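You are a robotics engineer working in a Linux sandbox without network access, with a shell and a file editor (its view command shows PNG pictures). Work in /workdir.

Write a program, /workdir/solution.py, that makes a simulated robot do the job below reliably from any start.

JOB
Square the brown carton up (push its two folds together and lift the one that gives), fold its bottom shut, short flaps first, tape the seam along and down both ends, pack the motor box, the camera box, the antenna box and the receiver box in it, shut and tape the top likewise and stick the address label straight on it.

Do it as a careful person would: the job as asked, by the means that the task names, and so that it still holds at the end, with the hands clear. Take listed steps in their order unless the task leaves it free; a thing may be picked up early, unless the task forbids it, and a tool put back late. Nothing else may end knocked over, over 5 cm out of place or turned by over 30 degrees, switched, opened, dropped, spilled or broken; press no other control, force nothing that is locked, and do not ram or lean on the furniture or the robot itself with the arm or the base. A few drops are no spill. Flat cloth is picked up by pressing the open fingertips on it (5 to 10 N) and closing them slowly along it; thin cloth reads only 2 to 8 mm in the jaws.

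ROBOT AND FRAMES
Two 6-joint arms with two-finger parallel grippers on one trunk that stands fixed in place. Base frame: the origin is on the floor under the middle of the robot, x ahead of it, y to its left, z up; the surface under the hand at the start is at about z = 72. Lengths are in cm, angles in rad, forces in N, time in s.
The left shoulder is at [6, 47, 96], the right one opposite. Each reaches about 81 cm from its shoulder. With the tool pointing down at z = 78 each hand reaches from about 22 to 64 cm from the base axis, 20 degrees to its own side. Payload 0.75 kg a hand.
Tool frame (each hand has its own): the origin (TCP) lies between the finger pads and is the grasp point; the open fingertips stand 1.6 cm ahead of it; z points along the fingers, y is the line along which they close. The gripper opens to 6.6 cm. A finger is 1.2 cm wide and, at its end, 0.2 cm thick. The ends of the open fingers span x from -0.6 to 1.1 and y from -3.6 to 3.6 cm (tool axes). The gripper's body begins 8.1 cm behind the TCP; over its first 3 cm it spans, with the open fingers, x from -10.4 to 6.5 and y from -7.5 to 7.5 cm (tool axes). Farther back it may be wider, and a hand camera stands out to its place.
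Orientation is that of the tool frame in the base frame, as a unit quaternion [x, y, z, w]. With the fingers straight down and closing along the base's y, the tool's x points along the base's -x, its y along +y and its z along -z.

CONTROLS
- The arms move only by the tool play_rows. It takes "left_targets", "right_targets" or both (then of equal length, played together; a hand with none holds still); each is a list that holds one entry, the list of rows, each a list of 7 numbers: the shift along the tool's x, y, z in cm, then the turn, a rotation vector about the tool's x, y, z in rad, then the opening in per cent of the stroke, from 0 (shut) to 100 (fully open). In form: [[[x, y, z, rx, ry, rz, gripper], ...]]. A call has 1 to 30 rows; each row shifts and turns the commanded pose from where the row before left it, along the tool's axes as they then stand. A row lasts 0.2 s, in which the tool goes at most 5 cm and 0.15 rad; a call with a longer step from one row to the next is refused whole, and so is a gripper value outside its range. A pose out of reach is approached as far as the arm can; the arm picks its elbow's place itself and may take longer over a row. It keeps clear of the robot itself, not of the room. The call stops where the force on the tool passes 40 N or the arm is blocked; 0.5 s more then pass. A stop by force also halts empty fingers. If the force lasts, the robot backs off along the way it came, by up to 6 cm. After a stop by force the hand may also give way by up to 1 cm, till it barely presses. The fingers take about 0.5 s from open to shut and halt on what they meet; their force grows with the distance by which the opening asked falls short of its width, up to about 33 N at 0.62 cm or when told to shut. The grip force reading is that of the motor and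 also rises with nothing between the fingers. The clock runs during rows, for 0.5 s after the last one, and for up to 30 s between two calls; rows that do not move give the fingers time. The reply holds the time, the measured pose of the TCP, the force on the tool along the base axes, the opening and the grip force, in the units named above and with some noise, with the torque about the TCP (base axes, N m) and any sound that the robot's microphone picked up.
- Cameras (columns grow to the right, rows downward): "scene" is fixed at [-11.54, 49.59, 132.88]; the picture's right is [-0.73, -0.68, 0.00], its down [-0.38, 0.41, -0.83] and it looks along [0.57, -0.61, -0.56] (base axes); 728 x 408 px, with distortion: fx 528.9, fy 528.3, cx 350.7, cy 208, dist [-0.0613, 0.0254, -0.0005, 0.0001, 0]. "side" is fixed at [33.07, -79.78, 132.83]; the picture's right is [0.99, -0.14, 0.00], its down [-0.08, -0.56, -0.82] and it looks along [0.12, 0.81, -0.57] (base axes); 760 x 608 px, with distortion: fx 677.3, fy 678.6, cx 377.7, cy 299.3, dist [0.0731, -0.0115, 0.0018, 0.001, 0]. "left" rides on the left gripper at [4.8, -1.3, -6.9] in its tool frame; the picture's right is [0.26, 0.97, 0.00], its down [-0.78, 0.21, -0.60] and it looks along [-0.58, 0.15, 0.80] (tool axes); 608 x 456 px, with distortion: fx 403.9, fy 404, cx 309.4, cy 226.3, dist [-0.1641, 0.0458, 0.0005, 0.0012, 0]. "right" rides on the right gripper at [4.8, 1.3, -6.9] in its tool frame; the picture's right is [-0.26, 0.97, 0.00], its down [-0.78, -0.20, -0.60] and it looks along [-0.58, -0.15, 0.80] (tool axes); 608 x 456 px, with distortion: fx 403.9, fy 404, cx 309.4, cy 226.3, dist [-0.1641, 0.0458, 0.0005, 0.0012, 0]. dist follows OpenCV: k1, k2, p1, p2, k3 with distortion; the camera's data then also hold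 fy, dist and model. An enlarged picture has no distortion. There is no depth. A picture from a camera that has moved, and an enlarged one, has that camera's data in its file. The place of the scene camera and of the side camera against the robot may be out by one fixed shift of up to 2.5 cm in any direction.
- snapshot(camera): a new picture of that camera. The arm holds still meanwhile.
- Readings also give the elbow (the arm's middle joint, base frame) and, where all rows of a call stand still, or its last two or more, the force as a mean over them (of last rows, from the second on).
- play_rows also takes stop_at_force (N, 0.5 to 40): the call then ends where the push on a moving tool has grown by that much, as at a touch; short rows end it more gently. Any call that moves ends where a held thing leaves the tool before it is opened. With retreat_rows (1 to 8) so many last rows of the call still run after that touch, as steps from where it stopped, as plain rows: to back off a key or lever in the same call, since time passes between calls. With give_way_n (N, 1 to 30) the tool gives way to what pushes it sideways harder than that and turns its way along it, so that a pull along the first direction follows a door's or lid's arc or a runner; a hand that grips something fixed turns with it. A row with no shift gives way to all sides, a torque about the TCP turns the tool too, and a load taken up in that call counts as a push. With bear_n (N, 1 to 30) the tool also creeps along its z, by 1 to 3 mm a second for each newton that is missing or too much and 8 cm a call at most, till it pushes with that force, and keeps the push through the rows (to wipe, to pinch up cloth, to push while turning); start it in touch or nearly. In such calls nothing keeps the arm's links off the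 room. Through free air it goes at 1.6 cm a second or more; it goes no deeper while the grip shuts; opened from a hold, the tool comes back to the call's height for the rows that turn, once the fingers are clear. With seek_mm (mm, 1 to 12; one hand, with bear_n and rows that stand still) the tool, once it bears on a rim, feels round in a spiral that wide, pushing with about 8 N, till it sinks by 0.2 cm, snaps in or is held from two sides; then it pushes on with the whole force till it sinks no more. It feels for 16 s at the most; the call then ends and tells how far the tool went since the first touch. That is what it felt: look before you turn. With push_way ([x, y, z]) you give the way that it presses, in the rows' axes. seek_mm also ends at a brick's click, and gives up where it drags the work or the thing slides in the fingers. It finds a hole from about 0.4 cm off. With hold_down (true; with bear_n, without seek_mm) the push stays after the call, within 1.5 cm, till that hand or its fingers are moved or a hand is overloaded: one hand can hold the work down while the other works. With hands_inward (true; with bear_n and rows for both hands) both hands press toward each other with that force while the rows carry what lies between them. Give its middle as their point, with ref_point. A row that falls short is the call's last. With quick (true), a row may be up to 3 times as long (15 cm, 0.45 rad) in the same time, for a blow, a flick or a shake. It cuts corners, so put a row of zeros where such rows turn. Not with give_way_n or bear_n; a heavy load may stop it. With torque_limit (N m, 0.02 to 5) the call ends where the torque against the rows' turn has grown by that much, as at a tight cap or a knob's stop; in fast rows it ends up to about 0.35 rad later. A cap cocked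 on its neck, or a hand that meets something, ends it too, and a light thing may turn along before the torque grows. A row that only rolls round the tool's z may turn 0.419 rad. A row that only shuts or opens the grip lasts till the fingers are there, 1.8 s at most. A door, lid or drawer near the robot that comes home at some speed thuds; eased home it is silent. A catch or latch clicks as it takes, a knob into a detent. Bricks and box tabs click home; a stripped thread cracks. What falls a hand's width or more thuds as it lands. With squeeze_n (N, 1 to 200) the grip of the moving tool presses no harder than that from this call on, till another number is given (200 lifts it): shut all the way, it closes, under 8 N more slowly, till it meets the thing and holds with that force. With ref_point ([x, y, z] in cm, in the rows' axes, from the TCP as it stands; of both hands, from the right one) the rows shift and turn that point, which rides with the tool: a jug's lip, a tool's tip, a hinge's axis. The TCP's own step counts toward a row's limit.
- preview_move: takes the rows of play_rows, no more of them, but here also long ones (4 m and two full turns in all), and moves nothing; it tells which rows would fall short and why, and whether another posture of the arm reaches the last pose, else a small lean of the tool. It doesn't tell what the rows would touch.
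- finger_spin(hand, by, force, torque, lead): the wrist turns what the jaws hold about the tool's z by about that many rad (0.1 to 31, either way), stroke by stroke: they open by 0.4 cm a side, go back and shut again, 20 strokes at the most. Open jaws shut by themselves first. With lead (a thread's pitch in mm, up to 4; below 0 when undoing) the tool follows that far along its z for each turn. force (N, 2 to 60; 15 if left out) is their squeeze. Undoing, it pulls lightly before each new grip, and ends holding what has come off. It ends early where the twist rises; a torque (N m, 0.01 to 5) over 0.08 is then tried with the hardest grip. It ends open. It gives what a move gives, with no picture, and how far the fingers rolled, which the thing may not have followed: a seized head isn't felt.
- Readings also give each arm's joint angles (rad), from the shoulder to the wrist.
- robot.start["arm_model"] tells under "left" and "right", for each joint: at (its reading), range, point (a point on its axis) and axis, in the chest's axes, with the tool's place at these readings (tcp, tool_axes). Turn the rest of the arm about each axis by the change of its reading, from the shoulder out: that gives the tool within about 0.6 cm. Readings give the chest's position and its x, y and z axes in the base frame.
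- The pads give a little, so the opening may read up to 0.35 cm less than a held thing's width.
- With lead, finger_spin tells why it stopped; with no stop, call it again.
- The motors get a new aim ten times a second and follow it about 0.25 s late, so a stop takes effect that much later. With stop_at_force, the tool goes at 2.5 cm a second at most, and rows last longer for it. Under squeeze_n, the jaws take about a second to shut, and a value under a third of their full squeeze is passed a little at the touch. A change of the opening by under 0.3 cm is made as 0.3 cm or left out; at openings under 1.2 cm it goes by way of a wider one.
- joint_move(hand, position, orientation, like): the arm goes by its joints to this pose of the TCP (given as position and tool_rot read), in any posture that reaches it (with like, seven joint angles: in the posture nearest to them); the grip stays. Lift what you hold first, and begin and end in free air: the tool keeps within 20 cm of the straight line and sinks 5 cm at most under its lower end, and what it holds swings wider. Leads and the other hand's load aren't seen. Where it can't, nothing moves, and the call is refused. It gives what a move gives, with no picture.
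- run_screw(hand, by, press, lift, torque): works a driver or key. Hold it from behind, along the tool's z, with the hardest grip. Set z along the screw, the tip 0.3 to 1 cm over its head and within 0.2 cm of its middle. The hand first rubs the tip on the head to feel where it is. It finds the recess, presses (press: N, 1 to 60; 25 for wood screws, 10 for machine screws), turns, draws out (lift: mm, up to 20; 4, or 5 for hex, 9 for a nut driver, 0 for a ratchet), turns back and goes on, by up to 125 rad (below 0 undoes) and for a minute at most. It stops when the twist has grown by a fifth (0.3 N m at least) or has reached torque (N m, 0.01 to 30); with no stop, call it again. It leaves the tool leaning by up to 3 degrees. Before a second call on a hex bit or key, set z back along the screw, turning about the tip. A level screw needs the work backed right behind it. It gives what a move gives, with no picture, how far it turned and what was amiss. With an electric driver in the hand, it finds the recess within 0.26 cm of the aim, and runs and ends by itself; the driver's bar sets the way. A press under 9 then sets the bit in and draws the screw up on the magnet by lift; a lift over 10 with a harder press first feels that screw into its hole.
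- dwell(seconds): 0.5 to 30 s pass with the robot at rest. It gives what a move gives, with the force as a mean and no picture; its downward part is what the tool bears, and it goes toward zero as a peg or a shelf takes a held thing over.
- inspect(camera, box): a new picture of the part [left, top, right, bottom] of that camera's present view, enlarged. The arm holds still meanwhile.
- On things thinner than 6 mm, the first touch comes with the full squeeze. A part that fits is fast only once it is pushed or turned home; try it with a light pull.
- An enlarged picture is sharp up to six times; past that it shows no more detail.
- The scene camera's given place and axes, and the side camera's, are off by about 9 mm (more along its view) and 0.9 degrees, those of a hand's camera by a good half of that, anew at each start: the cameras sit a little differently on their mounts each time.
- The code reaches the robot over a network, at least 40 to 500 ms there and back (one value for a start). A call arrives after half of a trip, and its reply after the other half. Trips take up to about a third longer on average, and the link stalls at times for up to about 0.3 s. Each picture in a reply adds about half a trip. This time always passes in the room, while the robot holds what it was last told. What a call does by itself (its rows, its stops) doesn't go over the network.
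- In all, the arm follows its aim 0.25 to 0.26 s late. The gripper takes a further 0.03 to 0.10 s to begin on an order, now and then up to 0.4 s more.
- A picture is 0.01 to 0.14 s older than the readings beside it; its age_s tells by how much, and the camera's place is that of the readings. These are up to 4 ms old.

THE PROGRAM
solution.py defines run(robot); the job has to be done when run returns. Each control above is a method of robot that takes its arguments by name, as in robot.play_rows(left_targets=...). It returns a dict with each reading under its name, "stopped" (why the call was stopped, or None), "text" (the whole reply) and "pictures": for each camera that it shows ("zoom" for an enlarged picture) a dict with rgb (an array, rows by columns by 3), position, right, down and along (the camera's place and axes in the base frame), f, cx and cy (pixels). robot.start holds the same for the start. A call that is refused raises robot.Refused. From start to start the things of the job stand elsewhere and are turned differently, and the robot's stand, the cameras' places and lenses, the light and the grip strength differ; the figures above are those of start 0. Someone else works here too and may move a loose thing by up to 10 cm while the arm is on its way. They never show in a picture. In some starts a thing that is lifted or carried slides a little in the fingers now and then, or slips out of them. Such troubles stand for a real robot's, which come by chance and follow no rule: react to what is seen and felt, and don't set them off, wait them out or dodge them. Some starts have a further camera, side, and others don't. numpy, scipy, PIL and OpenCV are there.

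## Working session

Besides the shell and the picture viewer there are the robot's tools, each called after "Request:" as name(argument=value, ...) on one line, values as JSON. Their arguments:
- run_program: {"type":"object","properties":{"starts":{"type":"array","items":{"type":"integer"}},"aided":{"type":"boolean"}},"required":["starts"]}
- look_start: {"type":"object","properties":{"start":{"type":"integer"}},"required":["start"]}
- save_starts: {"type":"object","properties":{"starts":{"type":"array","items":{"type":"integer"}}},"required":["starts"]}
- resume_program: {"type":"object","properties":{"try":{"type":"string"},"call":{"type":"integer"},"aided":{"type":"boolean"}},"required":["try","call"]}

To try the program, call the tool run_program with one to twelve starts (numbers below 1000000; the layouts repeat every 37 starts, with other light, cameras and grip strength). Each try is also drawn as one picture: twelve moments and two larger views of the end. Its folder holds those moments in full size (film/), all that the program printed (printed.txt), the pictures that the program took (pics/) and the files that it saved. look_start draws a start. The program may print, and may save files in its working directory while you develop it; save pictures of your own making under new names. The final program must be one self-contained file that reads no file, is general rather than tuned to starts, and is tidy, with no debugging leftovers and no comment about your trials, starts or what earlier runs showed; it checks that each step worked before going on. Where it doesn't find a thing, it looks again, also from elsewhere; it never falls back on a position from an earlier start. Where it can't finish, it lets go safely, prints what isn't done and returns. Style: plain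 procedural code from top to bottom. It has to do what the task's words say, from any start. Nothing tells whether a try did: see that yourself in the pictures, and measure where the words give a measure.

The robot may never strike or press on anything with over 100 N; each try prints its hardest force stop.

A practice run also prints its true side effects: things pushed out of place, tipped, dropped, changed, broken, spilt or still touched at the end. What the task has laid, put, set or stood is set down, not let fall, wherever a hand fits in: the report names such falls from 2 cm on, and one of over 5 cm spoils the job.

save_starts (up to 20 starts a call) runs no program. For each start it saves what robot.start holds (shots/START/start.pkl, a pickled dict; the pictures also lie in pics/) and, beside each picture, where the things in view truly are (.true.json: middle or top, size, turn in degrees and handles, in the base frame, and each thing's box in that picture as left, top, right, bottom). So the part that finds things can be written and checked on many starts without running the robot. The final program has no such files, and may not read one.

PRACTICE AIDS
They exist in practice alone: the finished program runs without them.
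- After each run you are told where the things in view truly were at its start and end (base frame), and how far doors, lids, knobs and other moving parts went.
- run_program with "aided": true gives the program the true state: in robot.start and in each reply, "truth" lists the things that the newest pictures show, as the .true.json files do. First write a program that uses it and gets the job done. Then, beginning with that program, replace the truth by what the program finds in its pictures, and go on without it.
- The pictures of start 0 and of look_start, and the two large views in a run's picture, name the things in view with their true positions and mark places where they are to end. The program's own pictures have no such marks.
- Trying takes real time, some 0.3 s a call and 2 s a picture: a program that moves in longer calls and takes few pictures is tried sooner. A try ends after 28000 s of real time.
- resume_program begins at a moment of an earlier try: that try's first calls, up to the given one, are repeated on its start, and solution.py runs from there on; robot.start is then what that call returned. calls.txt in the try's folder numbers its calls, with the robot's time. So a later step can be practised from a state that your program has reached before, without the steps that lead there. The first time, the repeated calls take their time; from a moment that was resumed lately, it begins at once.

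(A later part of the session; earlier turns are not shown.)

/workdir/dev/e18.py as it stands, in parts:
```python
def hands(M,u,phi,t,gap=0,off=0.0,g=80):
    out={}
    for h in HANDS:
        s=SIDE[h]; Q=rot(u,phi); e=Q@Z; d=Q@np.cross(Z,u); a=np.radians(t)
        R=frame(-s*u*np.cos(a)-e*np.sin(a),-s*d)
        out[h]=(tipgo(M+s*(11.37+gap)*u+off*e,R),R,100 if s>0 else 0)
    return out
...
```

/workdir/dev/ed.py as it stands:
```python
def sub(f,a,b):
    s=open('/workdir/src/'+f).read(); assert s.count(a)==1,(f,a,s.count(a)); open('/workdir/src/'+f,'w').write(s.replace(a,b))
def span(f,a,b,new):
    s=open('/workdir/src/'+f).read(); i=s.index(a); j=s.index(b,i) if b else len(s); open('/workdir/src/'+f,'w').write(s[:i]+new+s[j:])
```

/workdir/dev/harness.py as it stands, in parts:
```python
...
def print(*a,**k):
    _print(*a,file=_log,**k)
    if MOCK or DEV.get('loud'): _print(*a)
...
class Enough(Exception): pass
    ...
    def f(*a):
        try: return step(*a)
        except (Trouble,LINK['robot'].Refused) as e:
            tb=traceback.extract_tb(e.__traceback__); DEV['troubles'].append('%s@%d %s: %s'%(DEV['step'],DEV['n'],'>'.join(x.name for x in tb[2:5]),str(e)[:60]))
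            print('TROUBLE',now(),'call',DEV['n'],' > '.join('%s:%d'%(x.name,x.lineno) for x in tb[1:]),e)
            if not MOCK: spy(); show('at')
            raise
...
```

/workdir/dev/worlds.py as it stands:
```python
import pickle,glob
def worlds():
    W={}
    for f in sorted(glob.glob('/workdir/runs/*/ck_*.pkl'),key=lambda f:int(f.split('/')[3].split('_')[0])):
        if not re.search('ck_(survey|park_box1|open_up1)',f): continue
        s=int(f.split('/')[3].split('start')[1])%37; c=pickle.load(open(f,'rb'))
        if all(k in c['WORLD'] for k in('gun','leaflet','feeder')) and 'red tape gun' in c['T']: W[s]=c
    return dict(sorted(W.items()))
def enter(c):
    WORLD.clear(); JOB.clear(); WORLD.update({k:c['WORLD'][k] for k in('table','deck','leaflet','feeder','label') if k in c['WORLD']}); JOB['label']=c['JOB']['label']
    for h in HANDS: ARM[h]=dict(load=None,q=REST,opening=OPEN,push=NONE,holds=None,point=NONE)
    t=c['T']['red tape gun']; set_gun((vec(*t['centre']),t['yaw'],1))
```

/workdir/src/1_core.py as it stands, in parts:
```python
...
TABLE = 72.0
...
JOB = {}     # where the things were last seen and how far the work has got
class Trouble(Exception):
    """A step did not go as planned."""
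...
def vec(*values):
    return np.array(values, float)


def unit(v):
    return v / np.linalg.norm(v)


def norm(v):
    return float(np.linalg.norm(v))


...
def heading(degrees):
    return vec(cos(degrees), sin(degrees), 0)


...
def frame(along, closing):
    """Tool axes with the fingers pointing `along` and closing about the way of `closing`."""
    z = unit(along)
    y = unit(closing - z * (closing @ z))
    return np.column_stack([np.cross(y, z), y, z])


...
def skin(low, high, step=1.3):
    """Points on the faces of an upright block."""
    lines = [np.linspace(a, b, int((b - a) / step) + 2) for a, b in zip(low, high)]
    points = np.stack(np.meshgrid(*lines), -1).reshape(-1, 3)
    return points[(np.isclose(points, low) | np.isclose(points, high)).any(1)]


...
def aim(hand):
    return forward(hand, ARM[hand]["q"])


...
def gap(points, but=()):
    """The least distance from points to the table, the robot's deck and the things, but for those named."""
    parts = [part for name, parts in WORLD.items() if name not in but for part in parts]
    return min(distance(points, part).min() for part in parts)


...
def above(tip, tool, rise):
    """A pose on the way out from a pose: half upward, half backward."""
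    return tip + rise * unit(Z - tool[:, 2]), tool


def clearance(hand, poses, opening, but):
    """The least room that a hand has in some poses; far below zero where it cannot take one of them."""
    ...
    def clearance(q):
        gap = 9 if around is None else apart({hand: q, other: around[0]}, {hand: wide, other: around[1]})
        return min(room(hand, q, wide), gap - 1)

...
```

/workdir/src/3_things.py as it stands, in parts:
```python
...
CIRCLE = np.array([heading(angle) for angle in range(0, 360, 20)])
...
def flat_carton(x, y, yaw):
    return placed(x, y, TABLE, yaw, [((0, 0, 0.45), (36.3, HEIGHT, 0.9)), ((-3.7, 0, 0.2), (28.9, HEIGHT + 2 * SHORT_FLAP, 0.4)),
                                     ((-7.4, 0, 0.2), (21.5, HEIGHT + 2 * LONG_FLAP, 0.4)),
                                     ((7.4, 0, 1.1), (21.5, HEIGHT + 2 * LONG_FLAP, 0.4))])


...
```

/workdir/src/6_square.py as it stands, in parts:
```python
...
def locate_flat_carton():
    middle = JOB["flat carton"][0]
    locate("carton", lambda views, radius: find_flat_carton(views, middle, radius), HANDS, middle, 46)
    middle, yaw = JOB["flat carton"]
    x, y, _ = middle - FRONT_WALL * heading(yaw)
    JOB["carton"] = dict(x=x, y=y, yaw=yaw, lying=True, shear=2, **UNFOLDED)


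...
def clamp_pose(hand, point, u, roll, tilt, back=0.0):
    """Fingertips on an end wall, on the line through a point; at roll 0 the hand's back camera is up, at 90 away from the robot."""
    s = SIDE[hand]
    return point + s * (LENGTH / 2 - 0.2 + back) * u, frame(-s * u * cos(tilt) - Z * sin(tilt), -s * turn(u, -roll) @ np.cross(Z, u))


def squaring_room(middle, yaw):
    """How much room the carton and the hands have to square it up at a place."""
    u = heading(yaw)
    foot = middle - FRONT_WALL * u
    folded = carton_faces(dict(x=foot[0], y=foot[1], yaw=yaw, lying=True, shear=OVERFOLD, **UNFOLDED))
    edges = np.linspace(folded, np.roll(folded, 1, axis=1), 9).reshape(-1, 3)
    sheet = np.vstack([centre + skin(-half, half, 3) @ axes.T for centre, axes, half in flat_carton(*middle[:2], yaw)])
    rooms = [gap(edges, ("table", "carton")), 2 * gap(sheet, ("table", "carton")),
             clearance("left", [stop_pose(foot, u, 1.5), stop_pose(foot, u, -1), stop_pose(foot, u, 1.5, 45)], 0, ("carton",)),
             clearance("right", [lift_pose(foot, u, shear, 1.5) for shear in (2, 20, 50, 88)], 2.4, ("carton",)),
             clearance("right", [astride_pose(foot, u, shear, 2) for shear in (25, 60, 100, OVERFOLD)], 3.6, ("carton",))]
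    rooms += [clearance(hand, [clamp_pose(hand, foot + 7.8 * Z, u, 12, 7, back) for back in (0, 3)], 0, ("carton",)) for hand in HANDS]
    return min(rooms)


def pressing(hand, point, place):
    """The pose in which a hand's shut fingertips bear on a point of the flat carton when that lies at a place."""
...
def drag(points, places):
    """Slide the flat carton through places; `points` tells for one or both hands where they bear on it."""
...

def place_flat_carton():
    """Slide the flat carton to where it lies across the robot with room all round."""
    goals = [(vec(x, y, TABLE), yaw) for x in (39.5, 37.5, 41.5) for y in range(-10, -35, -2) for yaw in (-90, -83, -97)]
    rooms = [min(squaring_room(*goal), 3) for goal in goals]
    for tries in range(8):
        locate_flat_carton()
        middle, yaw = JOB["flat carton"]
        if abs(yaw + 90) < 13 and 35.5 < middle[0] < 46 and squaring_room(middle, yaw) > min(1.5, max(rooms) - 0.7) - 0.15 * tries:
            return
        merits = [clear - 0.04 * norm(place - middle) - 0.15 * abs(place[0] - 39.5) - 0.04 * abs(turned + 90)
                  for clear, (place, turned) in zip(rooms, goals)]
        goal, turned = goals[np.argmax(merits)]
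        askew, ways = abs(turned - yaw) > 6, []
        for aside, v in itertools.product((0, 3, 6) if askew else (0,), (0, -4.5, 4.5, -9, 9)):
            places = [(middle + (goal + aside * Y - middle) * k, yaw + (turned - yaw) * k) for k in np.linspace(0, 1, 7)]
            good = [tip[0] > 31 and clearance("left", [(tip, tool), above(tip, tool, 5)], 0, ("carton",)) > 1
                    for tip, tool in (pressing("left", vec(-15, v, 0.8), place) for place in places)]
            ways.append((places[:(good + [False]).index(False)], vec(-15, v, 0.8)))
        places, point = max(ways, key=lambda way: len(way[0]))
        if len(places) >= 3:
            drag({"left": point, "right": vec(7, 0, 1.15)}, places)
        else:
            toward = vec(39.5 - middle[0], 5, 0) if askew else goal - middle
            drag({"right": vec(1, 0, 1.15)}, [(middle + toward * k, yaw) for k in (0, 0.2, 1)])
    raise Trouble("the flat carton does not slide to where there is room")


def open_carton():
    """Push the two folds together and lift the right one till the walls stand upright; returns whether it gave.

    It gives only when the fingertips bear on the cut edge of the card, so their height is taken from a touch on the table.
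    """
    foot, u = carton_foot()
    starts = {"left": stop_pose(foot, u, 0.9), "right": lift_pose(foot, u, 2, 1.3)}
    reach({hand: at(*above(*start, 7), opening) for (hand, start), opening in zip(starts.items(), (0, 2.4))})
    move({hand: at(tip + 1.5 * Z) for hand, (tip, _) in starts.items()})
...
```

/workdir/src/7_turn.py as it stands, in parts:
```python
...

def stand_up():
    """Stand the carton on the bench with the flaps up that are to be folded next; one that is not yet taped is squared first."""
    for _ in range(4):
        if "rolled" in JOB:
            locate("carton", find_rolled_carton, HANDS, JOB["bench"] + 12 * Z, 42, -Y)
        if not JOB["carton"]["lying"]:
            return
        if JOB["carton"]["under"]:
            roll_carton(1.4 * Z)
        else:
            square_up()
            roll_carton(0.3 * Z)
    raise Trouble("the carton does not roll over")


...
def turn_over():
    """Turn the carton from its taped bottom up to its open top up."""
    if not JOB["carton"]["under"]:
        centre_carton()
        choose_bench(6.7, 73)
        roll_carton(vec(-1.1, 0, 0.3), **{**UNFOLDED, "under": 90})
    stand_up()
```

```bash
cd /workdir && grep -A3 TROUBLE runs/137_start67/log.txt | grep ' at ' | cut -c1-220; ls runs/137_start67/pics | sed -n '1,200p' | grep -E '^(11|12)' ; W=160 dev/lg 136_start30 | grep -A14 open_up1
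```

```text
TROUBLE 200.8 call 119 open_up:1376 > place_flat_carton:1295 > drag:1271 > move:414 > play:2337 > play:376 stopped in row 7 (right hand): the force on the tool passed its limit at 43 N (the readings are from after the st
   at t=200.8 l p=[38.9 -3.  73.7] p-aim=[0. 0. 0.] lag=[0 0 0 0 0 0] F=[-12.  16.   6.] w=0.0
   at t=200.8 r p=[ 37.9 -25.2  73.5] p-aim=[0. 0. 0.] lag=[0 0 0 0 0 0] F=[-3. -3.  9.] w=0.04
open up: stopped in row 7 (right hand): the force on the tool passed its limit at 43 N (the readings are from after the stop); the commanded pose is now the measured one
TROUBLE 218.1 call 130 open_up:1376 > place_flat_carton:1295 > drag:1271 > move:414 > play:2337 > play:376 stopped in row 8 (right hand): the force on the tool passed its limit at 40 N (the readings are from after the st
   at t=218.1 l p=[38.9 -2.5 73.7] p-aim=[0. 0. 0.] lag=[0 0 0 0 0 0] F=[-11.  14.   4.] w=0.0
   at t=218.1 r p=[ 38.  -24.9  73.5] p-aim=[0. 0. 0.] lag=[0 0 0 0 0 0] F=[5. 4. 0.] w=0.02
open up: stopped in row 8 (right hand): the force on the tool passed its limit at 40 N (the readings are from after the stop); the commanded pose is now the measured one
TROUBLE 235.5 call 140 open_up:1376 > place_flat_carton:1295 > drag:1271 > move:414 > play:2337 > play:376 stopped in row 6 (right hand): the force on the tool passed its limit at 42 N (the readings are from after the st
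   at t=235.5 l p=[39.4 -2.7 73.8] p-aim=[0. 0. 0.] lag=[0 0 0 0 0 0] F=[-10.  12.   5.] w=0.0
   at t=235.5 r p=[ 37.3 -24.8  73.5] p-aim=[0. 0. 0.] lag=[0 0 0 0 0 0] F=[ 7.  5. -2.] w=0.0
open up: stopped in row 6 (right hand): the force on the tool passed its limit at 42 N (the readings are from after the stop); the commanded pose is now the measured one
TROUBLE 251.2 call 150 open_up:1376 > place_flat_carton:1295 > drag:1271 > move:414 > play:2337 > play:376 stopped in row 8 (right hand): the force on the tool passed its limit at 44 N (the readings are from after the st
   at t=251.2 l p=[39.4 -2.2 73.7] p-aim=[0. 0. 0.] lag=[0 0 0 0 0 0] F=[-9. 13.  4.] w=0.0
   at t=251.2 r p=[ 37.3 -24.6  73.5] p-aim=[0. 0. 0.] lag=[0 0 0 0 0 0] F=[ 7.  5. -1.] w=0.02
open up: stopped in row 8 (right hand): the force on the tool passed its limit at 44 N (the readings are from after the stop); the commanded pose is now the measured one
113_right.json
113_right.png
117_left.json
117_left.png
118_right.json
118_right.png
129_left.json
129_left.png
CHECKPOINT open_up1 call 88 t=186.2 real=334
191.3 flat carton err [ 0.2 -0.2] yaw -0.2 q=0.99 
209.0 flat carton err [ 0. -0.3] yaw -0.5 q=0.98 
224.9 find_flat_carton flat carton NOT FOUND q=0.97
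230.4 flat carton err [-0. -0.2] yaw -0.3 q=0.98 
244.7 find_flat_carton flat carton NOT FOUND q=0.98
250.3 flat carton err [-0.1 -0.2] yaw -0.9 q=0.97 
267.7 flat carton err [-0.1 -0.1] yaw -0.7 q=0.99 
283.3 flat carton err [ 0. -0.] yaw -0.6 q=0.99 
TROUBLE 293.6 call 138 open_up:1374 > place_flat_carton:1297 the flat carton does not slide to where there is room
open up: the flat carton does not slide to where there is room
306.3 flat carton err [ 0. -0.2] yaw -0.5 q=0.98 
carton [38.5, -16.7, 72.2] -92.0 0 Bb~0 Fb~0.1 Lb=0.1 Rb=0
CHECKPOINT stand_up1 call 157 t=334.6 real=467
338.9 carton x 38.4 y -16.9 yaw -92.3 S27 err [-0.1 -0.4 -0.1] yaw -0.3 q=0.98
```

```bash
cd /workdir && cp -r src bak/src_1800 && cat > /tmp/e.py <<'E'
import sys; sys.path.insert(0,'dev')
from ed import *
sub('6_square.py','''def squaring_room(middle, yaw):''','''def sheet_room(middle, yaw):
    """How far the flat carton stays from the things round it when it lies at a place."""
    return gap(np.vstack([centre + skin(-half, half, 2) @ axes.T for centre, axes, half in flat_carton(*middle[:2], yaw)]), ("table", "carton"))


def squaring_room(middle, yaw):''')
sub('6_square.py','''    sheet = np.vstack([centre + skin(-half, half, 3) @ axes.T for centre, axes, half in flat_carton(*middle[:2], yaw)])
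    rooms = [gap(edges, ("table", "carton")), 2 * gap(sheet, ("table", "carton")),
''','''    rooms = [gap(edges, ("table", "carton")), 2 * sheet_room(middle, yaw),
''')
span('6_square.py','def place_flat_carton():','def open_carton():','''def drag_toward(goal, turned):
    """Slide the flat carton toward a place, as far as the left hand reaches and the way is free; it may turn only half as far as the hands."""
    middle, yaw = JOB["flat carton"]
    askew, least, ways = abs(turned - yaw) > 6, min(sheet_room(middle, yaw) - 0.1, 0.3), []
    for aside, v in itertools.product((0, 3, 6, -4, -8) if askew else (0, -4, -8), (0, -4.5, 4.5, -9, 9)):
        point, places = vec(-15, v, 0.8), []
        for k in np.linspace(0, 1, 7):
            place = middle + (goal + aside * Y - middle) * k, yaw + (turned - yaw) * k
            tip, tool = pressing("left", point, place)
            if (tip[0] < 31 or clearance("left", [(tip, tool), above(tip, tool, 5)], 0, ("carton",)) < 1
                    or sheet_room(place[0], (yaw + place[1]) / 2) < least):
                break
            places.append(place)
        ways.append((places, point))
    places, point = max(ways, key=lambda way: len(way[0]))
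    if len(places) >= 3:
        return drag({"left": point, "right": vec(7, 0, 1.15)}, places)
    toward = vec(39.5 - middle[0], 5, 0) if askew else np.minimum(goal - middle, (9, 5, 0))
    drag({"right": vec(1, 0, 1.15)}, [(middle + unit(toward) * max(norm(toward), 2.5) * k, yaw) for k in (0, 0.2, 1)])


def place_flat_carton():
    """Slide the flat carton to where it lies across the robot with room all round, also if it ends a little off the aim."""
    goals = [(vec(x, y, TABLE), yaw) for x in (39.5, 37.5, 36, 41.5) for y in range(-10, -35, -2) for yaw in (-90, -83, -97)]
    rooms = [min(squaring_room(place, yaw), squaring_room(place + (1, -1.5, 0), yaw - 3) + 0.5, 3) for place, yaw in goals]
    for tries in range(8):
        locate_flat_carton()
        middle, yaw = JOB["flat carton"]
        if abs(yaw + 90) < 13 and 34.7 < middle[0] < 46 and squaring_room(middle, yaw) > min(1.5, max(rooms) - 0.7) - 0.15 * tries:
            return
        merits = [clear - 0.04 * norm(place - middle) - 0.15 * abs(place[0] - 39.5) - 0.04 * abs(turned + 90)
                  for clear, (place, turned) in zip(rooms, goals)]
        drag_toward(*goals[np.argmax(merits)])
    raise Trouble("the flat carton does not slide to where there is room")


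''')
sub('7_turn.py','''    stand_up()
''','''    stand_up()
''') if 0 else None
E
cat dev/ed.py; python3 /tmp/e.py; sed -n '/^def sheet_room/,/^def open_carton/p' src/6_square.py | tail -12
```

```text
def sub(f,a,b):
    s=open('/workdir/src/'+f).read(); assert s.count(a)==1,(f,a,s.count(a)); open('/workdir/src/'+f,'w').write(s.replace(a,b))
def span(f,a,b,new):
    s=open('/workdir/src/'+f).read(); i=s.index(a); j=s.index(b,i) if b else len(s); open('/workdir/src/'+f,'w').write(s[:i]+new+s[j:])
    for tries in range(8):
        locate_flat_carton()
        middle, yaw = JOB["flat carton"]
        if abs(yaw + 90) < 13 and 34.7 < middle[0] < 46 and squaring_room(middle, yaw) > min(1.5, max(rooms) - 0.7) - 0.15 * tries:
            return
        merits = [clear - 0.04 * norm(place - middle) - 0.15 * abs(place[0] - 39.5) - 0.04 * abs(turned + 90)
                  for clear, (place, turned) in zip(rooms, goals)]
        drag_toward(*goals[np.argmax(merits)])
    raise Trouble("the flat carton does not slide to where there is room")


def open_carton():
```

```bash
cd /workdir && W=220 dev/lg 137_start27 | sed -n '/turn_over1/,$p' | cut -c1-220 | head -70
```

```text
CHECKPOINT turn_over1 call 335 t=668.4 real=664
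673.0 carton x 36.8 y -9.2 yaw -85.2 err [0.4 0.6 0.1] yaw 0.8 q=0.92
ways {'left': (0, 78, 13), 'right': (0, 90, 8)} [1.18, 1.6400000000000001]
span 22.81164238199252
span 22.745918002826976
702.0 carton x 34.2 y -17.2 yaw -90.4 q=0.88
702.0 carton x 37.3 y -16.9 yaw -91.7 q=0.93
lying [(False, np.float32(19178.365)), (True, np.float32(20707.383))]
ways {'left': (0, 65, 13), 'right': (0, 90, 13)} [np.float64(0.0033231138344125277), 1.54]
span 22.83057061911648
span 22.797751678085277
731.3 carton x 37.7 y -17.0 yaw -91.8 err [0.7 0.3 0. ] yaw 0.2 q=0.93
731.3 carton x 41.0 y -17.2 yaw -93.4 err [11.7 -0.1 -5. ] yaw -1.4 q=0.81
lying [(False, np.float32(20852.402)), (True, np.float32(18587.273))]
carton [29.3, -17.1, 77.2] 88.0 90 Bt=-0.2 Ft=1 Lt=0 Rt=-0
CHECKPOINT pack_box1 call 362 t=731.3 real=725
736.2 carton x 37.6 y -16.8 yaw -91.1 N0 R-6 F0 L-6 err [0.7 0.4 0. ] yaw 0.9 q=0.94
759.6 carton x 37.5 y -16.8 yaw -91.4 N-28 R-6 F-28 L-6 err [0.7 0.2 0. ] yaw 0.6 q=0.96
764.3 motor box err [0.4 0.2] yaw -0.2 q=0.75 
768.2 motor box err [0.4 0. ] yaw 0.3 q=0.78 
in carton 0.6150871268529465 5497
carton [29.1, -16.8, 77.2] 88.0 90 Bt=-33.3 Ft=-28.7 Lt=0 Rt=-0
CHECKPOINT pack_box2 call 394 t=790.2 real=770
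794.6 carton x 37.4 y -16.8 yaw -91.7 N-28 R-6 F-28 L-12 err [0.7 0.2 0. ] yaw 0.3 q=0.95
800.1 camera box err [0.6 0.1] yaw 0.6 q=0.78 
803.6 camera box err [0.4 0.1] yaw 0.5 q=0.79 
in carton 0.686342674892412 5053
carton [29.0, -16.8, 77.2] 88.0 90 Bt=-33.3 Ft=-28.7 Lt=0 Rt=-0
CHECKPOINT pack_box3 call 417 t=826.9 real=800
831.2 carton x 37.4 y -16.8 yaw -91.5 N-28 R-6 F-28 L-12 err [0.8 0.2 0. ] yaw 0.5 q=0.95
837.0 antenna box err [0.4 0.1] yaw 0.4 q=0.70 
840.3 antenna box err [0.3 0.1] yaw 0.1 q=0.77 
in carton 0.50104481258379 4288
carton [29.0, -16.8, 77.2] 88.0 90 Bt=-33.3 Ft=-28.7 Lt=0 Rt=-0
CHECKPOINT pack_box4 call 442 t=864.9 real=829
870.9 carton x 37.5 y -16.8 yaw -91.3 N-28 R-6 F-28 L-12 err [0.8 0.2 0. ] yaw 0.7 q=0.96
876.9 receiver box err [0.6 0.2] yaw 0.3 q=0.77 
881.1 receiver box err [0.5 0.1] yaw 0.3 q=0.80 
in carton 0.5832482200879205 4577
carton [29.0, -16.8, 77.2] 88.0 90 Bt=-33.3 Ft=-28.7 Lt=0 Rt=-0
CHECKPOINT fold_flaps2 call 467 t=905.0 real=855
911.9 carton x 37.5 y -16.8 yaw -91.5 N-28 R-6 F-28 L-12 err [0.8 0.2 0. ] yaw 0.5 q=0.95
TROUBLE 919.4 call 474 fold_flaps:1666 > fold_short_flaps:1616 > move:413 a straight move leaves the arm's reach
fold flaps: a straight move leaves the arm's reach
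929.6 carton x 37.4 y -16.6 yaw -91.6 N-28 R-6 F-28 L-12 err [0.8 0.4 0. ] yaw 0.4 q=0.94
TROUBLE 940.1 call 487 fold_flaps:1666 > fold_short_flaps:1616 > move:413 a straight move leaves the arm's reach
fold flaps: a straight move leaves the arm's reach
950.5 carton x 37.4 y -16.6 yaw -91.2 N-28 R-6 F-28 L-12 err [0.7 0.3 0. ] yaw 0.8 q=0.94
TROUBLE 960.3 call 500 fold_flaps:1666 > fold_short_flaps:1616 > move:413 a straight move leaves the arm's reach
fold flaps: a straight move leaves the arm's reach
970.5 carton x 37.4 y -16.7 yaw -91.2 N-28 R-6 F-28 L-12 err [0.8 0.3 0. ] yaw 0.8 q=0.94
TROUBLE 980.6 call 513 fold_flaps:1666 > fold_short_flaps:1616 > move:413 a straight move leaves the arm's reach
fold flaps: a straight move leaves the arm's reach
carton [29.0, -16.8, 77.2] 88.0 90 Bt=-33.3 Ft=-28.7 Lt=0 Rt=-0
Stopped, because a straight move leaves the arm's reach. Not done: shutting the top, taping the top, sticking the label on.
CHECKPOINT end call 517 t=986.3 real=900
```

```bash
cd /workdir && for f in runs/1[0-9][0-9]_*/log.txt; do awk -v f=$f '/^CHECKPOINT/{s=$2} /twist \[/{ if (s ~ /pack_box|fold_flaps/) print f, s, $0}' $f; done | cut -c1-200 | tail -30
```

```text
runs/136_start22/log.txt fold_flaps2    twist [81. -1.  9.] {'left': (50, 50), 'right': (70, 70)} [np.float64(0.19), np.float64(0.14)]
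runs/136_start22/log.txt fold_flaps2    twist [82. -1.  8.] {'left': (50, 50), 'right': (50, 50)} [0.2, np.float64(0.15)]
runs/136_start22/log.txt fold_flaps2    twist [82. -1.  8.] {'left': (50, 50), 'right': (50, 50)} [0.2, np.float64(0.16)]
runs/136_start22/log.txt fold_flaps2    twist [82. -1.  8.] {'left': (50, 50), 'right': (50, 50)} [0.2, np.float64(0.16)]
runs/136_start3/log.txt fold_flaps2    twist [81. -1.  9.] {'left': (30, 30), 'right': (50, 50)} [-108.0, 0.2]
runs/136_start3/log.txt fold_flaps2    twist [81.  1.  9.] {'left': (60, 60), 'right': (30, 30)} [0.19, 0.22]
runs/136_start3/log.txt fold_flaps2    twist [82.  1.  8.] {'left': (60, 60), 'right': (30, 30)} [0.19, 0.22]
runs/136_start3/log.txt fold_flaps2    twist [81.  1.  9.] {'left': (60, 60), 'right': (30, 30)} [0.19, 0.22]
runs/136_start3/log.txt fold_flaps2    twist [85. -1.  5.] {'left': (30, 30), 'right': (50, 50)} [-108.0, 0.2]
runs/136_start3/log.txt fold_flaps2    twist [85.  1.  5.] {'left': (60, 60), 'right': (30, 30)} [0.19, 0.22]
runs/136_start3/log.txt fold_flaps2    twist [82.  1.  8.] {'left': (60, 60), 'right': (30, 30)} [0.19, 0.22]
runs/136_start3/log.txt fold_flaps2    twist [82.  1.  8.] {'left': (60, 60), 'right': (30, 30)} [0.19, 0.22]
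runs/136_start3/log.txt fold_flaps2    twist [82. -1.  8.] {'left': (30, 30), 'right': (50, 50)} [-108.0, 0.2]
runs/136_start3/log.txt fold_flaps2    twist [82.  1.  8.] {'left': (60, 60), 'right': (30, 30)} [0.19, 0.22]
runs/136_start3/log.txt fold_flaps2    twist [84.  1.  6.] {'left': (60, 60), 'right': (30, 30)} [0.19, 0.22]
runs/136_start3/log.txt fold_flaps2    twist [85. -1.  5.] {'left': (30, 30), 'right': (50, 50)} [-108.0, 0.2]
runs/136_start3/log.txt fold_flaps2    twist [85.  1.  5.] {'left': (60, 60), 'right': (30, 30)} [0.19, 0.22]
runs/136_start3/log.txt fold_flaps2    twist [84.  1.  6.] {'left': (60, 60), 'right': (30, 30)} [0.19, 0.22]
runs/136_start33/log.txt fold_flaps2    twist [81. -1.  9.] {'left': (50, 50), 'right': (50, 50)} [np.float64(0.02), 0.2]
runs/136_start33/log.txt fold_flaps2    twist [81.  1.  9.] {'left': (60, 70), 'right': (30, 30)} [0.18, 0.22]
runs/136_start33/log.txt fold_flaps2    twist [79. -1. 11.] {'left': (30, 30), 'right': (50, 50)} [-108.0, np.float64(0.19)]
runs/136_start33/log.txt fold_flaps2    twist [79.  1. 11.] {'left': (60, 70), 'right': (30, 30)} [0.18, 0.22]
runs/136_start33/log.txt fold_flaps2    twist [81.  1.  9.] {'left': (70, 70), 'right': (30, 30)} [0.18, 0.22]
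runs/136_start33/log.txt fold_flaps2    twist [81. -1.  9.] {'left': (50, 50), 'right': (50, 50)} [np.float64(0.03), np.float64(0.2)]
runs/136_start33/log.txt fold_flaps2    twist [80. -1. 10.] {'left': (30, 30), 'right': (50, 50)} [-108.0, np.float64(0.19)]
runs/136_start33/log.txt fold_flaps2    twist [80.  1. 10.] {'left': (60, 70), 'right': (30, 30)} [0.18, 0.22]
runs/136_start33/log.txt fold_flaps2    twist [82. -1.  8.] {'left': (50, 50), 'right': (50, 50)} [np.float64(0.09), 0.2]
runs/137_start25/log.txt fold_flaps2    twist [86.  1.  4.] {'left': (70, 70), 'right': (30, 30)} [0.18, 0.22]
runs/137_start32/log.txt fold_flaps2    twist [84. -1.  6.] {'left': (40, 40), 'right': (50, 50)} [0.21, np.float64(0.19)]
runs/137_start35/log.txt fold_flaps2    twist [84. -1.  6.] {'left': (30, 30), 'right': (70, 70)} [0.22, np.float64(0.14)]
```

```bash
cd /workdir && for f in runs/1[0-9][0-9]_*/log.txt; do awk -v f=$f '/^CHECKPOINT/{s=$2} /twist \[/{ if (s ~ /pack_box|fold_flaps1/) print f, s, $0}' $f; done | cut -c1-200 | tail; for s in 25 32 35; do W=150 dev/lg 137_start$s | sed -n '/fold_flaps2/,/tape_half3/p'; done; for f in runs/13[67]_*/log.txt; do echo $f $(grep -A1 -E 'CHECKPOINT (fold_flaps1|pack_box1)' $f | grep -o 'carton  x [0-9.]* y [-0-9.]*'); done
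```

```text
CHECKPOINT fold_flaps2 call 457 t=931.9 real=886
938.6 carton x 38.2 y -10.0 yaw -90.6 N-28 R-12 F-34 L-6 err [-0.1 -0. 0. ] yaw -0.6 q=0.95
965.9 carton x 38.1 y -9.7 yaw -91.8 N-28 R95 F-34 L95 err [-0.1 0.1 0. ] yaw -0.8 q=0.91
993.6 carton x 37.0 y -9.9 yaw -93.9 N27 R95 F21 L95 err [ 0.1 -0.2 0. ] yaw 0.1 q=0.88
twist [86. 1. 4.] {'left': (70, 70), 'right': (30, 30)} [0.18, 0.22]
tw eased plan 90.0 true-plan 1.0 hands-aim 0.9 span -0.3 mid err [ 0.3 -0.1 0.3] mid [ 39.3 -10.1 80.6] true [ 39.1 -10.2 77.2]
1020.8 carton x 39.3 y -10.4 yaw -89.4 N21 R95 F21 L95 err [ 0.2 -0.2 0. ] yaw 0.6 q=0.88
1049.4 carton x 39.0 y -10.4 yaw -91.4 N50 R95 F50 L95 err [ 0.2 -0.1 0. ] yaw -0.4 q=0.88
carton [31.2, -10.1, 77.2] 89.0 90 Bt=45.9 Ft=46.5 Lt=96.4 Rt=87.2
CHECKPOINT tape_half3 call 505 t=1049.4 real=972
CHECKPOINT fold_flaps2 call 446 t=935.3 real=852
942.3 carton x 38.2 y -9.4 yaw -91.1 N-28 R-6 F-34 L-12 err [-0.7 0. 0. ] yaw -0.1 q=0.96
972.0 carton x 38.2 y -9.1 yaw -90.8 N-28 R95 F-34 L95 err [-0.7 0.1 0. ] yaw 0.2 q=0.92
1002.9 carton x 37.2 y -9.7 yaw -94.1 N27 R95 F15 L95 err [-0.4 0.1 0. ] yaw -0.1 q=0.90
1030.5 carton x 36.8 y -10.1 yaw -95.6 N27 R95 F27 L95 err [-0.4 -0. 0. ] yaw 0.4 q=0.90
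twist [84. -1. 6.] {'left': (40, 40), 'right': (50, 50)} [0.21, np.float64(0.19)]
tw eased plan 90.0 true-plan 0.0 hands-aim 1.1 span 0.5 mid err [ 0.3 -0.2 -0.2] mid [ 39.3 -10.2 80.1] true [ 39.6 -10.2 77.2]
1059.8 carton x 39.2 y -10.3 yaw -90.5 N27 R95 F21 L95 err [-0.4 -0.1 0. ] yaw -0.5 q=0.89
1092.3 carton x 38.7 y -9.8 yaw -92.6 N50 R95 F50 L95 err [-0.4 0.3 0. ] yaw 0.4 q=0.90
carton [31.5, -9.8, 77.2] 87.0 90 Bt=46 Ft=46.8 Lt=93.7 Rt=87.1
CHECKPOINT tape_half3 call 508 t=1092.3 real=956
CHECKPOINT fold_flaps2 call 585 t=1010.1 real=938
1016.6 carton x 37.3 y -7.3 yaw -91.9 N-34 R6 F-22 L0 err [0.3 0. 0. ] yaw 0.1 q=0.95
1043.5 carton x 37.3 y -7.2 yaw -91.6 N-34 R95 F-22 L95 err [0.1 0.1 0. ] yaw -0.6 q=0.90
1071.3 carton x 35.7 y -7.6 yaw -94.2 N27 R95 F9 L95 err [0.2 0. 0. ] yaw -0.2 q=0.89
1098.0 carton x 35.0 y -7.8 yaw -95.7 N27 R95 F15 L95 err [ 0. -0.1 0. ] yaw 0.3 q=0.87
twist [84. -1. 6.] {'left': (30, 30), 'right': (70, 70)} [0.22, np.float64(0.14)]
tw eased plan 90.0 true-plan 0.0 hands-aim 1.6 span 0.2 mid err [ 0. -0.1 -0.3] mid [37. -8.1 79.9] true [37. -8.2 77.2]
1122.8 carton x 36.9 y -8.0 yaw -90.2 N27 R95 F15 L95 err [-0. 0.1 0. ] yaw -0.2 q=0.89
1152.4 carton x 36.4 y -7.9 yaw -93.1 N33 R95 F27 L95 err [0.1 0.1 0. ] yaw -0.1 q=0.86
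1178.8 carton x 36.4 y -8.2 yaw -92.7 N50 R95 F44 L95 err [ 0.1 -0.3 0. ] yaw 0.3 q=0.87
carton [28.6, -7.5, 77.2] 87.0 90 Bt=41 Ft=44.9 Lt=94.2 Rt=86.7
CHECKPOINT tape_half3 call 654 t=1178.8 real=1055
runs/136_start11/log.txt carton x 38.9 y -10.9 carton x 38.1 y -9.1
runs/136_start13/log.txt carton x 39.2 y -10.2 carton x 37.6 y -16.2
runs/136_start15/log.txt carton x 39.0 y -10.0 carton x 37.4 y -11.0
runs/136_start18/log.txt carton x 39.1 y -10.2 carton x 38.4 y -8.1
runs/136_start19/log.txt carton x 39.5 y -10.0 carton x 39.9 y -9.8
runs/136_start20/log.txt carton x 39.2 y -11.1
runs/136_start22/log.txt carton x 39.5 y -10.3 carton x 36.4 y -8.3
runs/136_start27/log.txt
runs/136_start3/log.txt carton x 39.5 y -10.2 carton x 39.4 y -15.1
runs/136_start30/log.txt carton x 37.7 y -12.2
runs/136_start31/log.txt carton x 38.4 y -10.2
runs/136_start33/log.txt carton x 38.5 y -10.0 carton x 37.9 y -10.0
runs/137_start18/log.txt carton x 39.0 y -10.1 carton x 38.5 y -7.9
runs/137_start22/log.txt carton x 39.6 y -10.1 carton x 36.6 y -8.1
runs/137_start25/log.txt carton x 39.2 y -9.7 carton x 39.4 y -10.0
runs/137_start26/log.txt
runs/137_start27/log.txt carton x 37.1 y -9.5 carton x 37.6 y -16.8
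runs/137_start29/log.txt carton x 39.3 y -10.0 carton x 39.5 y -10.1
runs/137_start31/log.txt carton x 38.5 y -9.7 carton x 37.0 y -12.9
runs/137_start32/log.txt carton x 39.6 y -9.9 carton x 39.5 y -9.9
runs/137_start34/log.txt carton x 38.7 y -10.1 carton x 39.4 y -10.3
runs/137_start35/log.txt carton x 38.9 y -10.2 carton x 37.1 y -8.0
runs/137_start57/log.txt carton x 39.2 y -10.3 carton x 38.4 y -17.1
runs/137_start67/log.txt
```

```bash
cd /workdir && cat > dev/t42.py <<'E'
exec(open('worlds.py').read())
def best(height,farthest):
    u, options = -Y, []
    swept = np.vstack([(15.5 * CIRCLE + Z * z) @ frame(u, Z).T + 17 * Z for z in (-11.6, -6, 0, 6, 11.6)] + [14 * CIRCLE + Z * z for z in (1, 7)])
    for foot in (vec(x, y, TABLE) for x in range(35, 42) for y in range(-17, -5) if np.hypot(x - 6, y - 47) < farthest):
        rooms = [clearance(hand, [clamp_pose(hand, foot + height * Z, u, roll, 13, back) for back in (0, 3)], 0, ("carton",))
                 for hand in HANDS for roll in (5, 80)]
        g=gap(foot + swept, ("table", "carton"))
        options.append((min(g, *rooms, 2.2) - 0.1 * abs(foot[0] - 39.5) - 0.05 * abs(foot[1] + 10), foot,np.round([g,*rooms],1)))
    return options
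for s,c in worlds().items():
    enter(c); o=best(6.7,73); f=lambda o:max(o,key=lambda x:x[0]); d=lambda x:np.hypot(x[1][0]-6,x[1][1]-47)
    a=f([x for x in o if x[1][0]>35 and x[1][1]<-7])
    if d(a)>68.5:
        print(s,'label',JOB['label'][0][:2],'%.0f'%JOB['label'][1],'|',a[1][:2],a[2],'d %.1f'%d(a),*['| %s %s'%f([x for x in o if d(x)<m])[1:] for m in (69.7,68.7)])
E
dev/ex t42.py
```

```text
2 label [52.1  16.55] -0 | [ 38. -17.] [3.5 4.8 2.2 3.1 2.8] d 71.6 | [ 37. -15.  72.] [2.5 4.  1.9 3.9 3.3] | [ 38. -13.  72.] [3.5 2.3 1.5 3.8 3.4]
3 label [53.6  19.02] -2 | [ 39. -15.] [4.5 5.3 2.3 2.8 2.4] d 70.2 | [ 38. -14.  72.] [3.5 5.3 2.3 3.2 3. ] | [ 37. -12.  72.] [2.5 5.1 2.2 3.7 3.4]
7 label [53.26 12.08] 2 | [ 37. -17.] [2.5 4.5 1.9 2.9 3.3] d 71.1 | [37. -6. 72.] [2.4 4.3 1.7 7.7 6.3] | [37. -6. 72.] [2.4 4.3 1.7 7.7 6.3]
10 label [52.   16.49] 0 | [ 38. -17.] [3.5 4.7 2.2 3.1 2.8] d 71.6 | [ 37. -15.  72.] [2.5 3.9 1.8 3.9 3.3] | [ 38. -13.  72.] [3.5 2.2 1.5 3.8 3.4]
12 label [50.33 18.7 ] 2 | [ 37. -16.] [2.5 4.7 2.3 2.2 2.7] d 70.2 | [ 37. -15.  72.] [2.5 4.2 2.1 2.9 2.8] | [ 37. -14.  72.] [2.5 3.7 1.8 3.8 3.1]
13 label [49.5  15.96] 10 | [ 37. -16.] [2.5 2.4 1.6 2.  2.7] d 70.2 | [ 36. -14.  72.] [1.5 2.2 1.5 3.1 3.3] | [ 36. -14.  72.] [1.5 2.2 1.5 3.1 3.3]
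20 label [48.63 18.06] 13 | [ 38. -17.] [3.5 3.5 2.1 2.5 2.2] d 71.6 | [ 37. -15.  72.] [2.5 2.9 1.7 3.2 3. ] | [ 37. -14.  72.] [2.5 2.  1.6 3.5 3.3]
26 label [53.63 13.31] 2 | [ 37. -17.] [2.5 5.  2.  8.2 7. ] d 71.1 | [ 37. -10.  72.] [ 2.5  4.6  1.5  9.4 10.2] | [ 37. -10.  72.] [ 2.5  4.6  1.5  9.4 10.2]
27 label [46.56 12.54] 12 | [ 37. -17.] [2.5 0.5 0.6 3.7 2.9] d 71.1 | [ 36. -15.  72.] [1.5 0.3 0.5 4.6 3.7] | [ 36. -10.  72.] [ 1.5 -0.   0.5  5.7  4.9]
31 label [52.57 18.13] 0 | [ 39. -14.] [4.5 3.4 1.8 1.8 2. ] d 69.4 | [ 39. -14.  72.] [4.5 3.4 1.8 1.8 2. ] | [ 37. -13.  72.] [2.5 4.2 2.  2.6 2.4]
```

```bash
cd /workdir && sed -i 's/choose_bench(6.7, 73)/choose_bench(6.7, 69)/' src/7_turn.py && cat > dev/t43.py <<'E'
exec(open('worlds.py').read())
import time
for s,c in worlds().items():
    enter(c); t0=time.time()
    goals = [(vec(x, y, TABLE), yaw) for x in (39.5, 37.5, 36, 41.5) for y in range(-10, -35, -2) for yaw in (-90, -83, -97)]
    r0=[min(squaring_room(*g),3) for g in goals]
    rooms = [min(r, squaring_room(place + (1, -1.5, 0), yaw - 3) + 0.5) for r,(place, yaw) in zip(r0,goals)]
    t=c['T']['brown carton']; middle=vec(*t['centre'])+7.6*heading(t['yaw']); middle[2]=TABLE
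    def pick(rooms):
        merits = [clear - 0.04 * norm(place - middle) - 0.15 * abs(place[0] - 39.5) - 0.04 * abs(turned + 90) for clear, (place, turned) in zip(rooms, goals)]
        i=np.argmax(merits); return '%s %d %.1f'%(goals[i][0][:2],goals[i][1],rooms[i])
    print(s,middle[:2].round(0),t['yaw'],'sheet %.1f'%sheet_room(middle,t['yaw']),'old',pick(r0),'new',pick(rooms),'max %.1f'%max(rooms),'%.0fs'%(time.time()-t0))
E
dev/ex t43.py
```

```text
0 [ 42. -18.] -108.0 sheet 4.3 old [ 39.5 -16. ] -83 2.5 new [ 39.5 -22. ] -90 1.1 max 1.6 8s
1 [ 46. -14.] -90.0 sheet 8.6 old [ 39.5 -12. ] -83 3.0 new [ 39.5 -16. ] -90 2.7 max 3.0 7s
2 [ 42. -19.] -90.0 sheet 6.2 old [ 36. -22.] -90 2.3 new [ 36. -22.] -90 1.9 max 1.9 8s
3 [ 35. -21.] -95.0 sheet 0.7 old [ 36. -18.] -90 2.6 new [ 36. -18.] -90 2.4 max 2.5 7s
4 [ 45. -20.] -101.0 sheet 2.2 old [ 39.5 -16. ] -90 3.0 new [ 39.5 -16. ] -90 3.0 max 3.0 7s
5 [ 47. -22.] -109.0 sheet 5.5 old [ 39.5 -22. ] -90 3.0 new [ 39.5 -10. ] -90 2.9 max 3.0 7s
6 [ 45. -13.] -54.0 sheet 2.8 old [ 39.5 -10. ] -90 2.7 new [ 39.5 -10. ] -90 2.7 max 3.0 7s
7 [ 40. -24.] -96.0 sheet 0.5 old [ 37.5 -24. ] -90 1.4 new [ 36. -24.] -90 1.1 max 1.1 4s
8 [ 50. -29.] -74.0 sheet 4.8 old [ 39.5 -24. ] -90 3.0 new [ 39.5 -24. ] -90 3.0 max 3.0 6s
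9 [ 36. -19.] -73.0 sheet -1.1 old [ 36. -16.] -90 3.0 new [ 36. -16.] -90 2.9 max 2.9 5s
10 [ 42. -19.] -90.0 sheet 8.6 old [ 36. -22.] -90 2.2 new [ 36. -22.] -90 1.9 max 1.9 4s
11 [ 42. -22.] -78.0 sheet 4.5 old [ 36. -12.] -90 3.0 new [ 36. -26.] -90 2.1 max 2.3 4s
12 [ 38. -20.] -72.0 sheet 0.6 old [ 37.5 -20. ] -90 1.1 new [ 37.5 -20. ] -90 1.1 max 1.1 4s
13 [ 37. -19.] -99.0 sheet 1.5 old [ 36. -22.] -90 0.6 new [ 36. -20.] -90 0.1 max 0.1 4s
14 [ 35. -21.] -98.0 sheet 0.3 old [ 36. -20.] -90 1.2 new [ 36. -18.] -90 0.7 max 0.7 4s
15 [35. -7.] -95.0 sheet 1.0 old [ 39.5 -10. ] -83 1.9 new [ 37.5 -10. ] -83 1.3 max 1.3 4s
16 [ 45. -32.] -79.0 sheet -0.1 old [ 39.5 -22. ] -90 3.0 new [ 39.5 -22. ] -90 3.0 max 3.0 4s
17 [ 46. -10.] -77.0 sheet 7.2 old [ 36. -10.] -90 2.3 new [ 36. -10.] -90 2.3 max 2.3 4s
18 [42. -9.] -90.0 sheet 8.6 old [ 36. -12.] -90 2.3 new [ 36. -12.] -90 1.9 max 1.9 4s
19 [ 49. -23.] -98.0 sheet 0.4 old [ 37.5 -14. ] -90 3.0 new [ 39.5 -10. ] -83 3.0 max 3.0 4s
20 [ 41. -23.] -105.0 sheet 3.4 old [ 36. -22.] -90 1.1 new [ 36. -22.] -90 1.1 max 1.1 4s
21 [ 39. -28.] -91.0 sheet 5.8 old [ 39.5 -28. ] -83 3.0 new [ 36. -26.] -90 3.0 max 3.0 4s
22 [35. -5.] -82.0 sheet -0.5 old [ 36. -10.] -90 1.1 new [ 37.5 -10. ] -90 0.7 max 0.7 5s
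23 [ 41. -16.] -88.0 sheet 3.2 old [ 36. -16.] -90 0.4 new [ 36. -16.] -90 0.4 max 0.4 4s
24 [ 42. -17.] -114.0 sheet 3.3 old [ 37.5 -16. ] -90 1.9 new [ 37.5 -16. ] -90 1.4 max 1.4 4s
25 [ 45. -23.] -131.0 sheet 4.0 old [ 37.5 -24. ] -90 3.0 new [ 39.5 -12. ] -83 3.0 max 3.0 4s
26 [ 47. -25.] -96.0 sheet 12.6 old [ 39.5 -28. ] -90 3.0 new [ 37.5 -26. ] -90 2.8 max 3.0 4s
27 [ 41. -27.] -66.0 sheet 2.1 old [ 36. -28.] -90 1.3 new [ 37.5 -26. ] -90 0.5 max 0.7 5s
28 [ 45. -22.] -105.0 sheet -0.1 old [ 39.5 -14. ] -90 3.0 new [ 39.5 -10. ] -90 3.0 max 3.0 4s
29 [ 43. -13.] -66.0 sheet 4.2 old [ 39.5 -12. ] -90 3.0 new [ 39.5 -12. ] -90 3.0 max 3.0 4s
30 [ 43. -30.] -105.0 sheet 3.0 old [ 37.5 -14. ] -83 1.3 new [ 37.5 -14. ] -83 0.7 max 0.7 4s
31 [ 40. -20.] -102.0 sheet 2.2 old [ 37.5 -12. ] -83 1.3 new [ 36. -18.] -90 1.1 max 1.1 4s
32 [ 49. -29.] -56.0 sheet -3.1 old [ 39.5 -28. ] -90 3.0 new [ 39.5 -24. ] -90 3.0 max 3.0 4s
33 [ 36. -19.] -88.0 sheet 2.4 old [ 39.5 -16. ] -83 3.0 new [ 39.5 -10. ] -83 2.8 max 2.8 4s
34 [ 44. -17.] -109.0 sheet 1.2 old [ 39.5 -10. ] -90 3.0 new [ 39.5 -10. ] -90 3.0 max 3.0 4s
35 [ 40. -12.] -81.0 sheet 3.1 old [ 36. -12.] -90 1.6 new [ 36. -12.] -90 1.6 max 1.6 4s
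```

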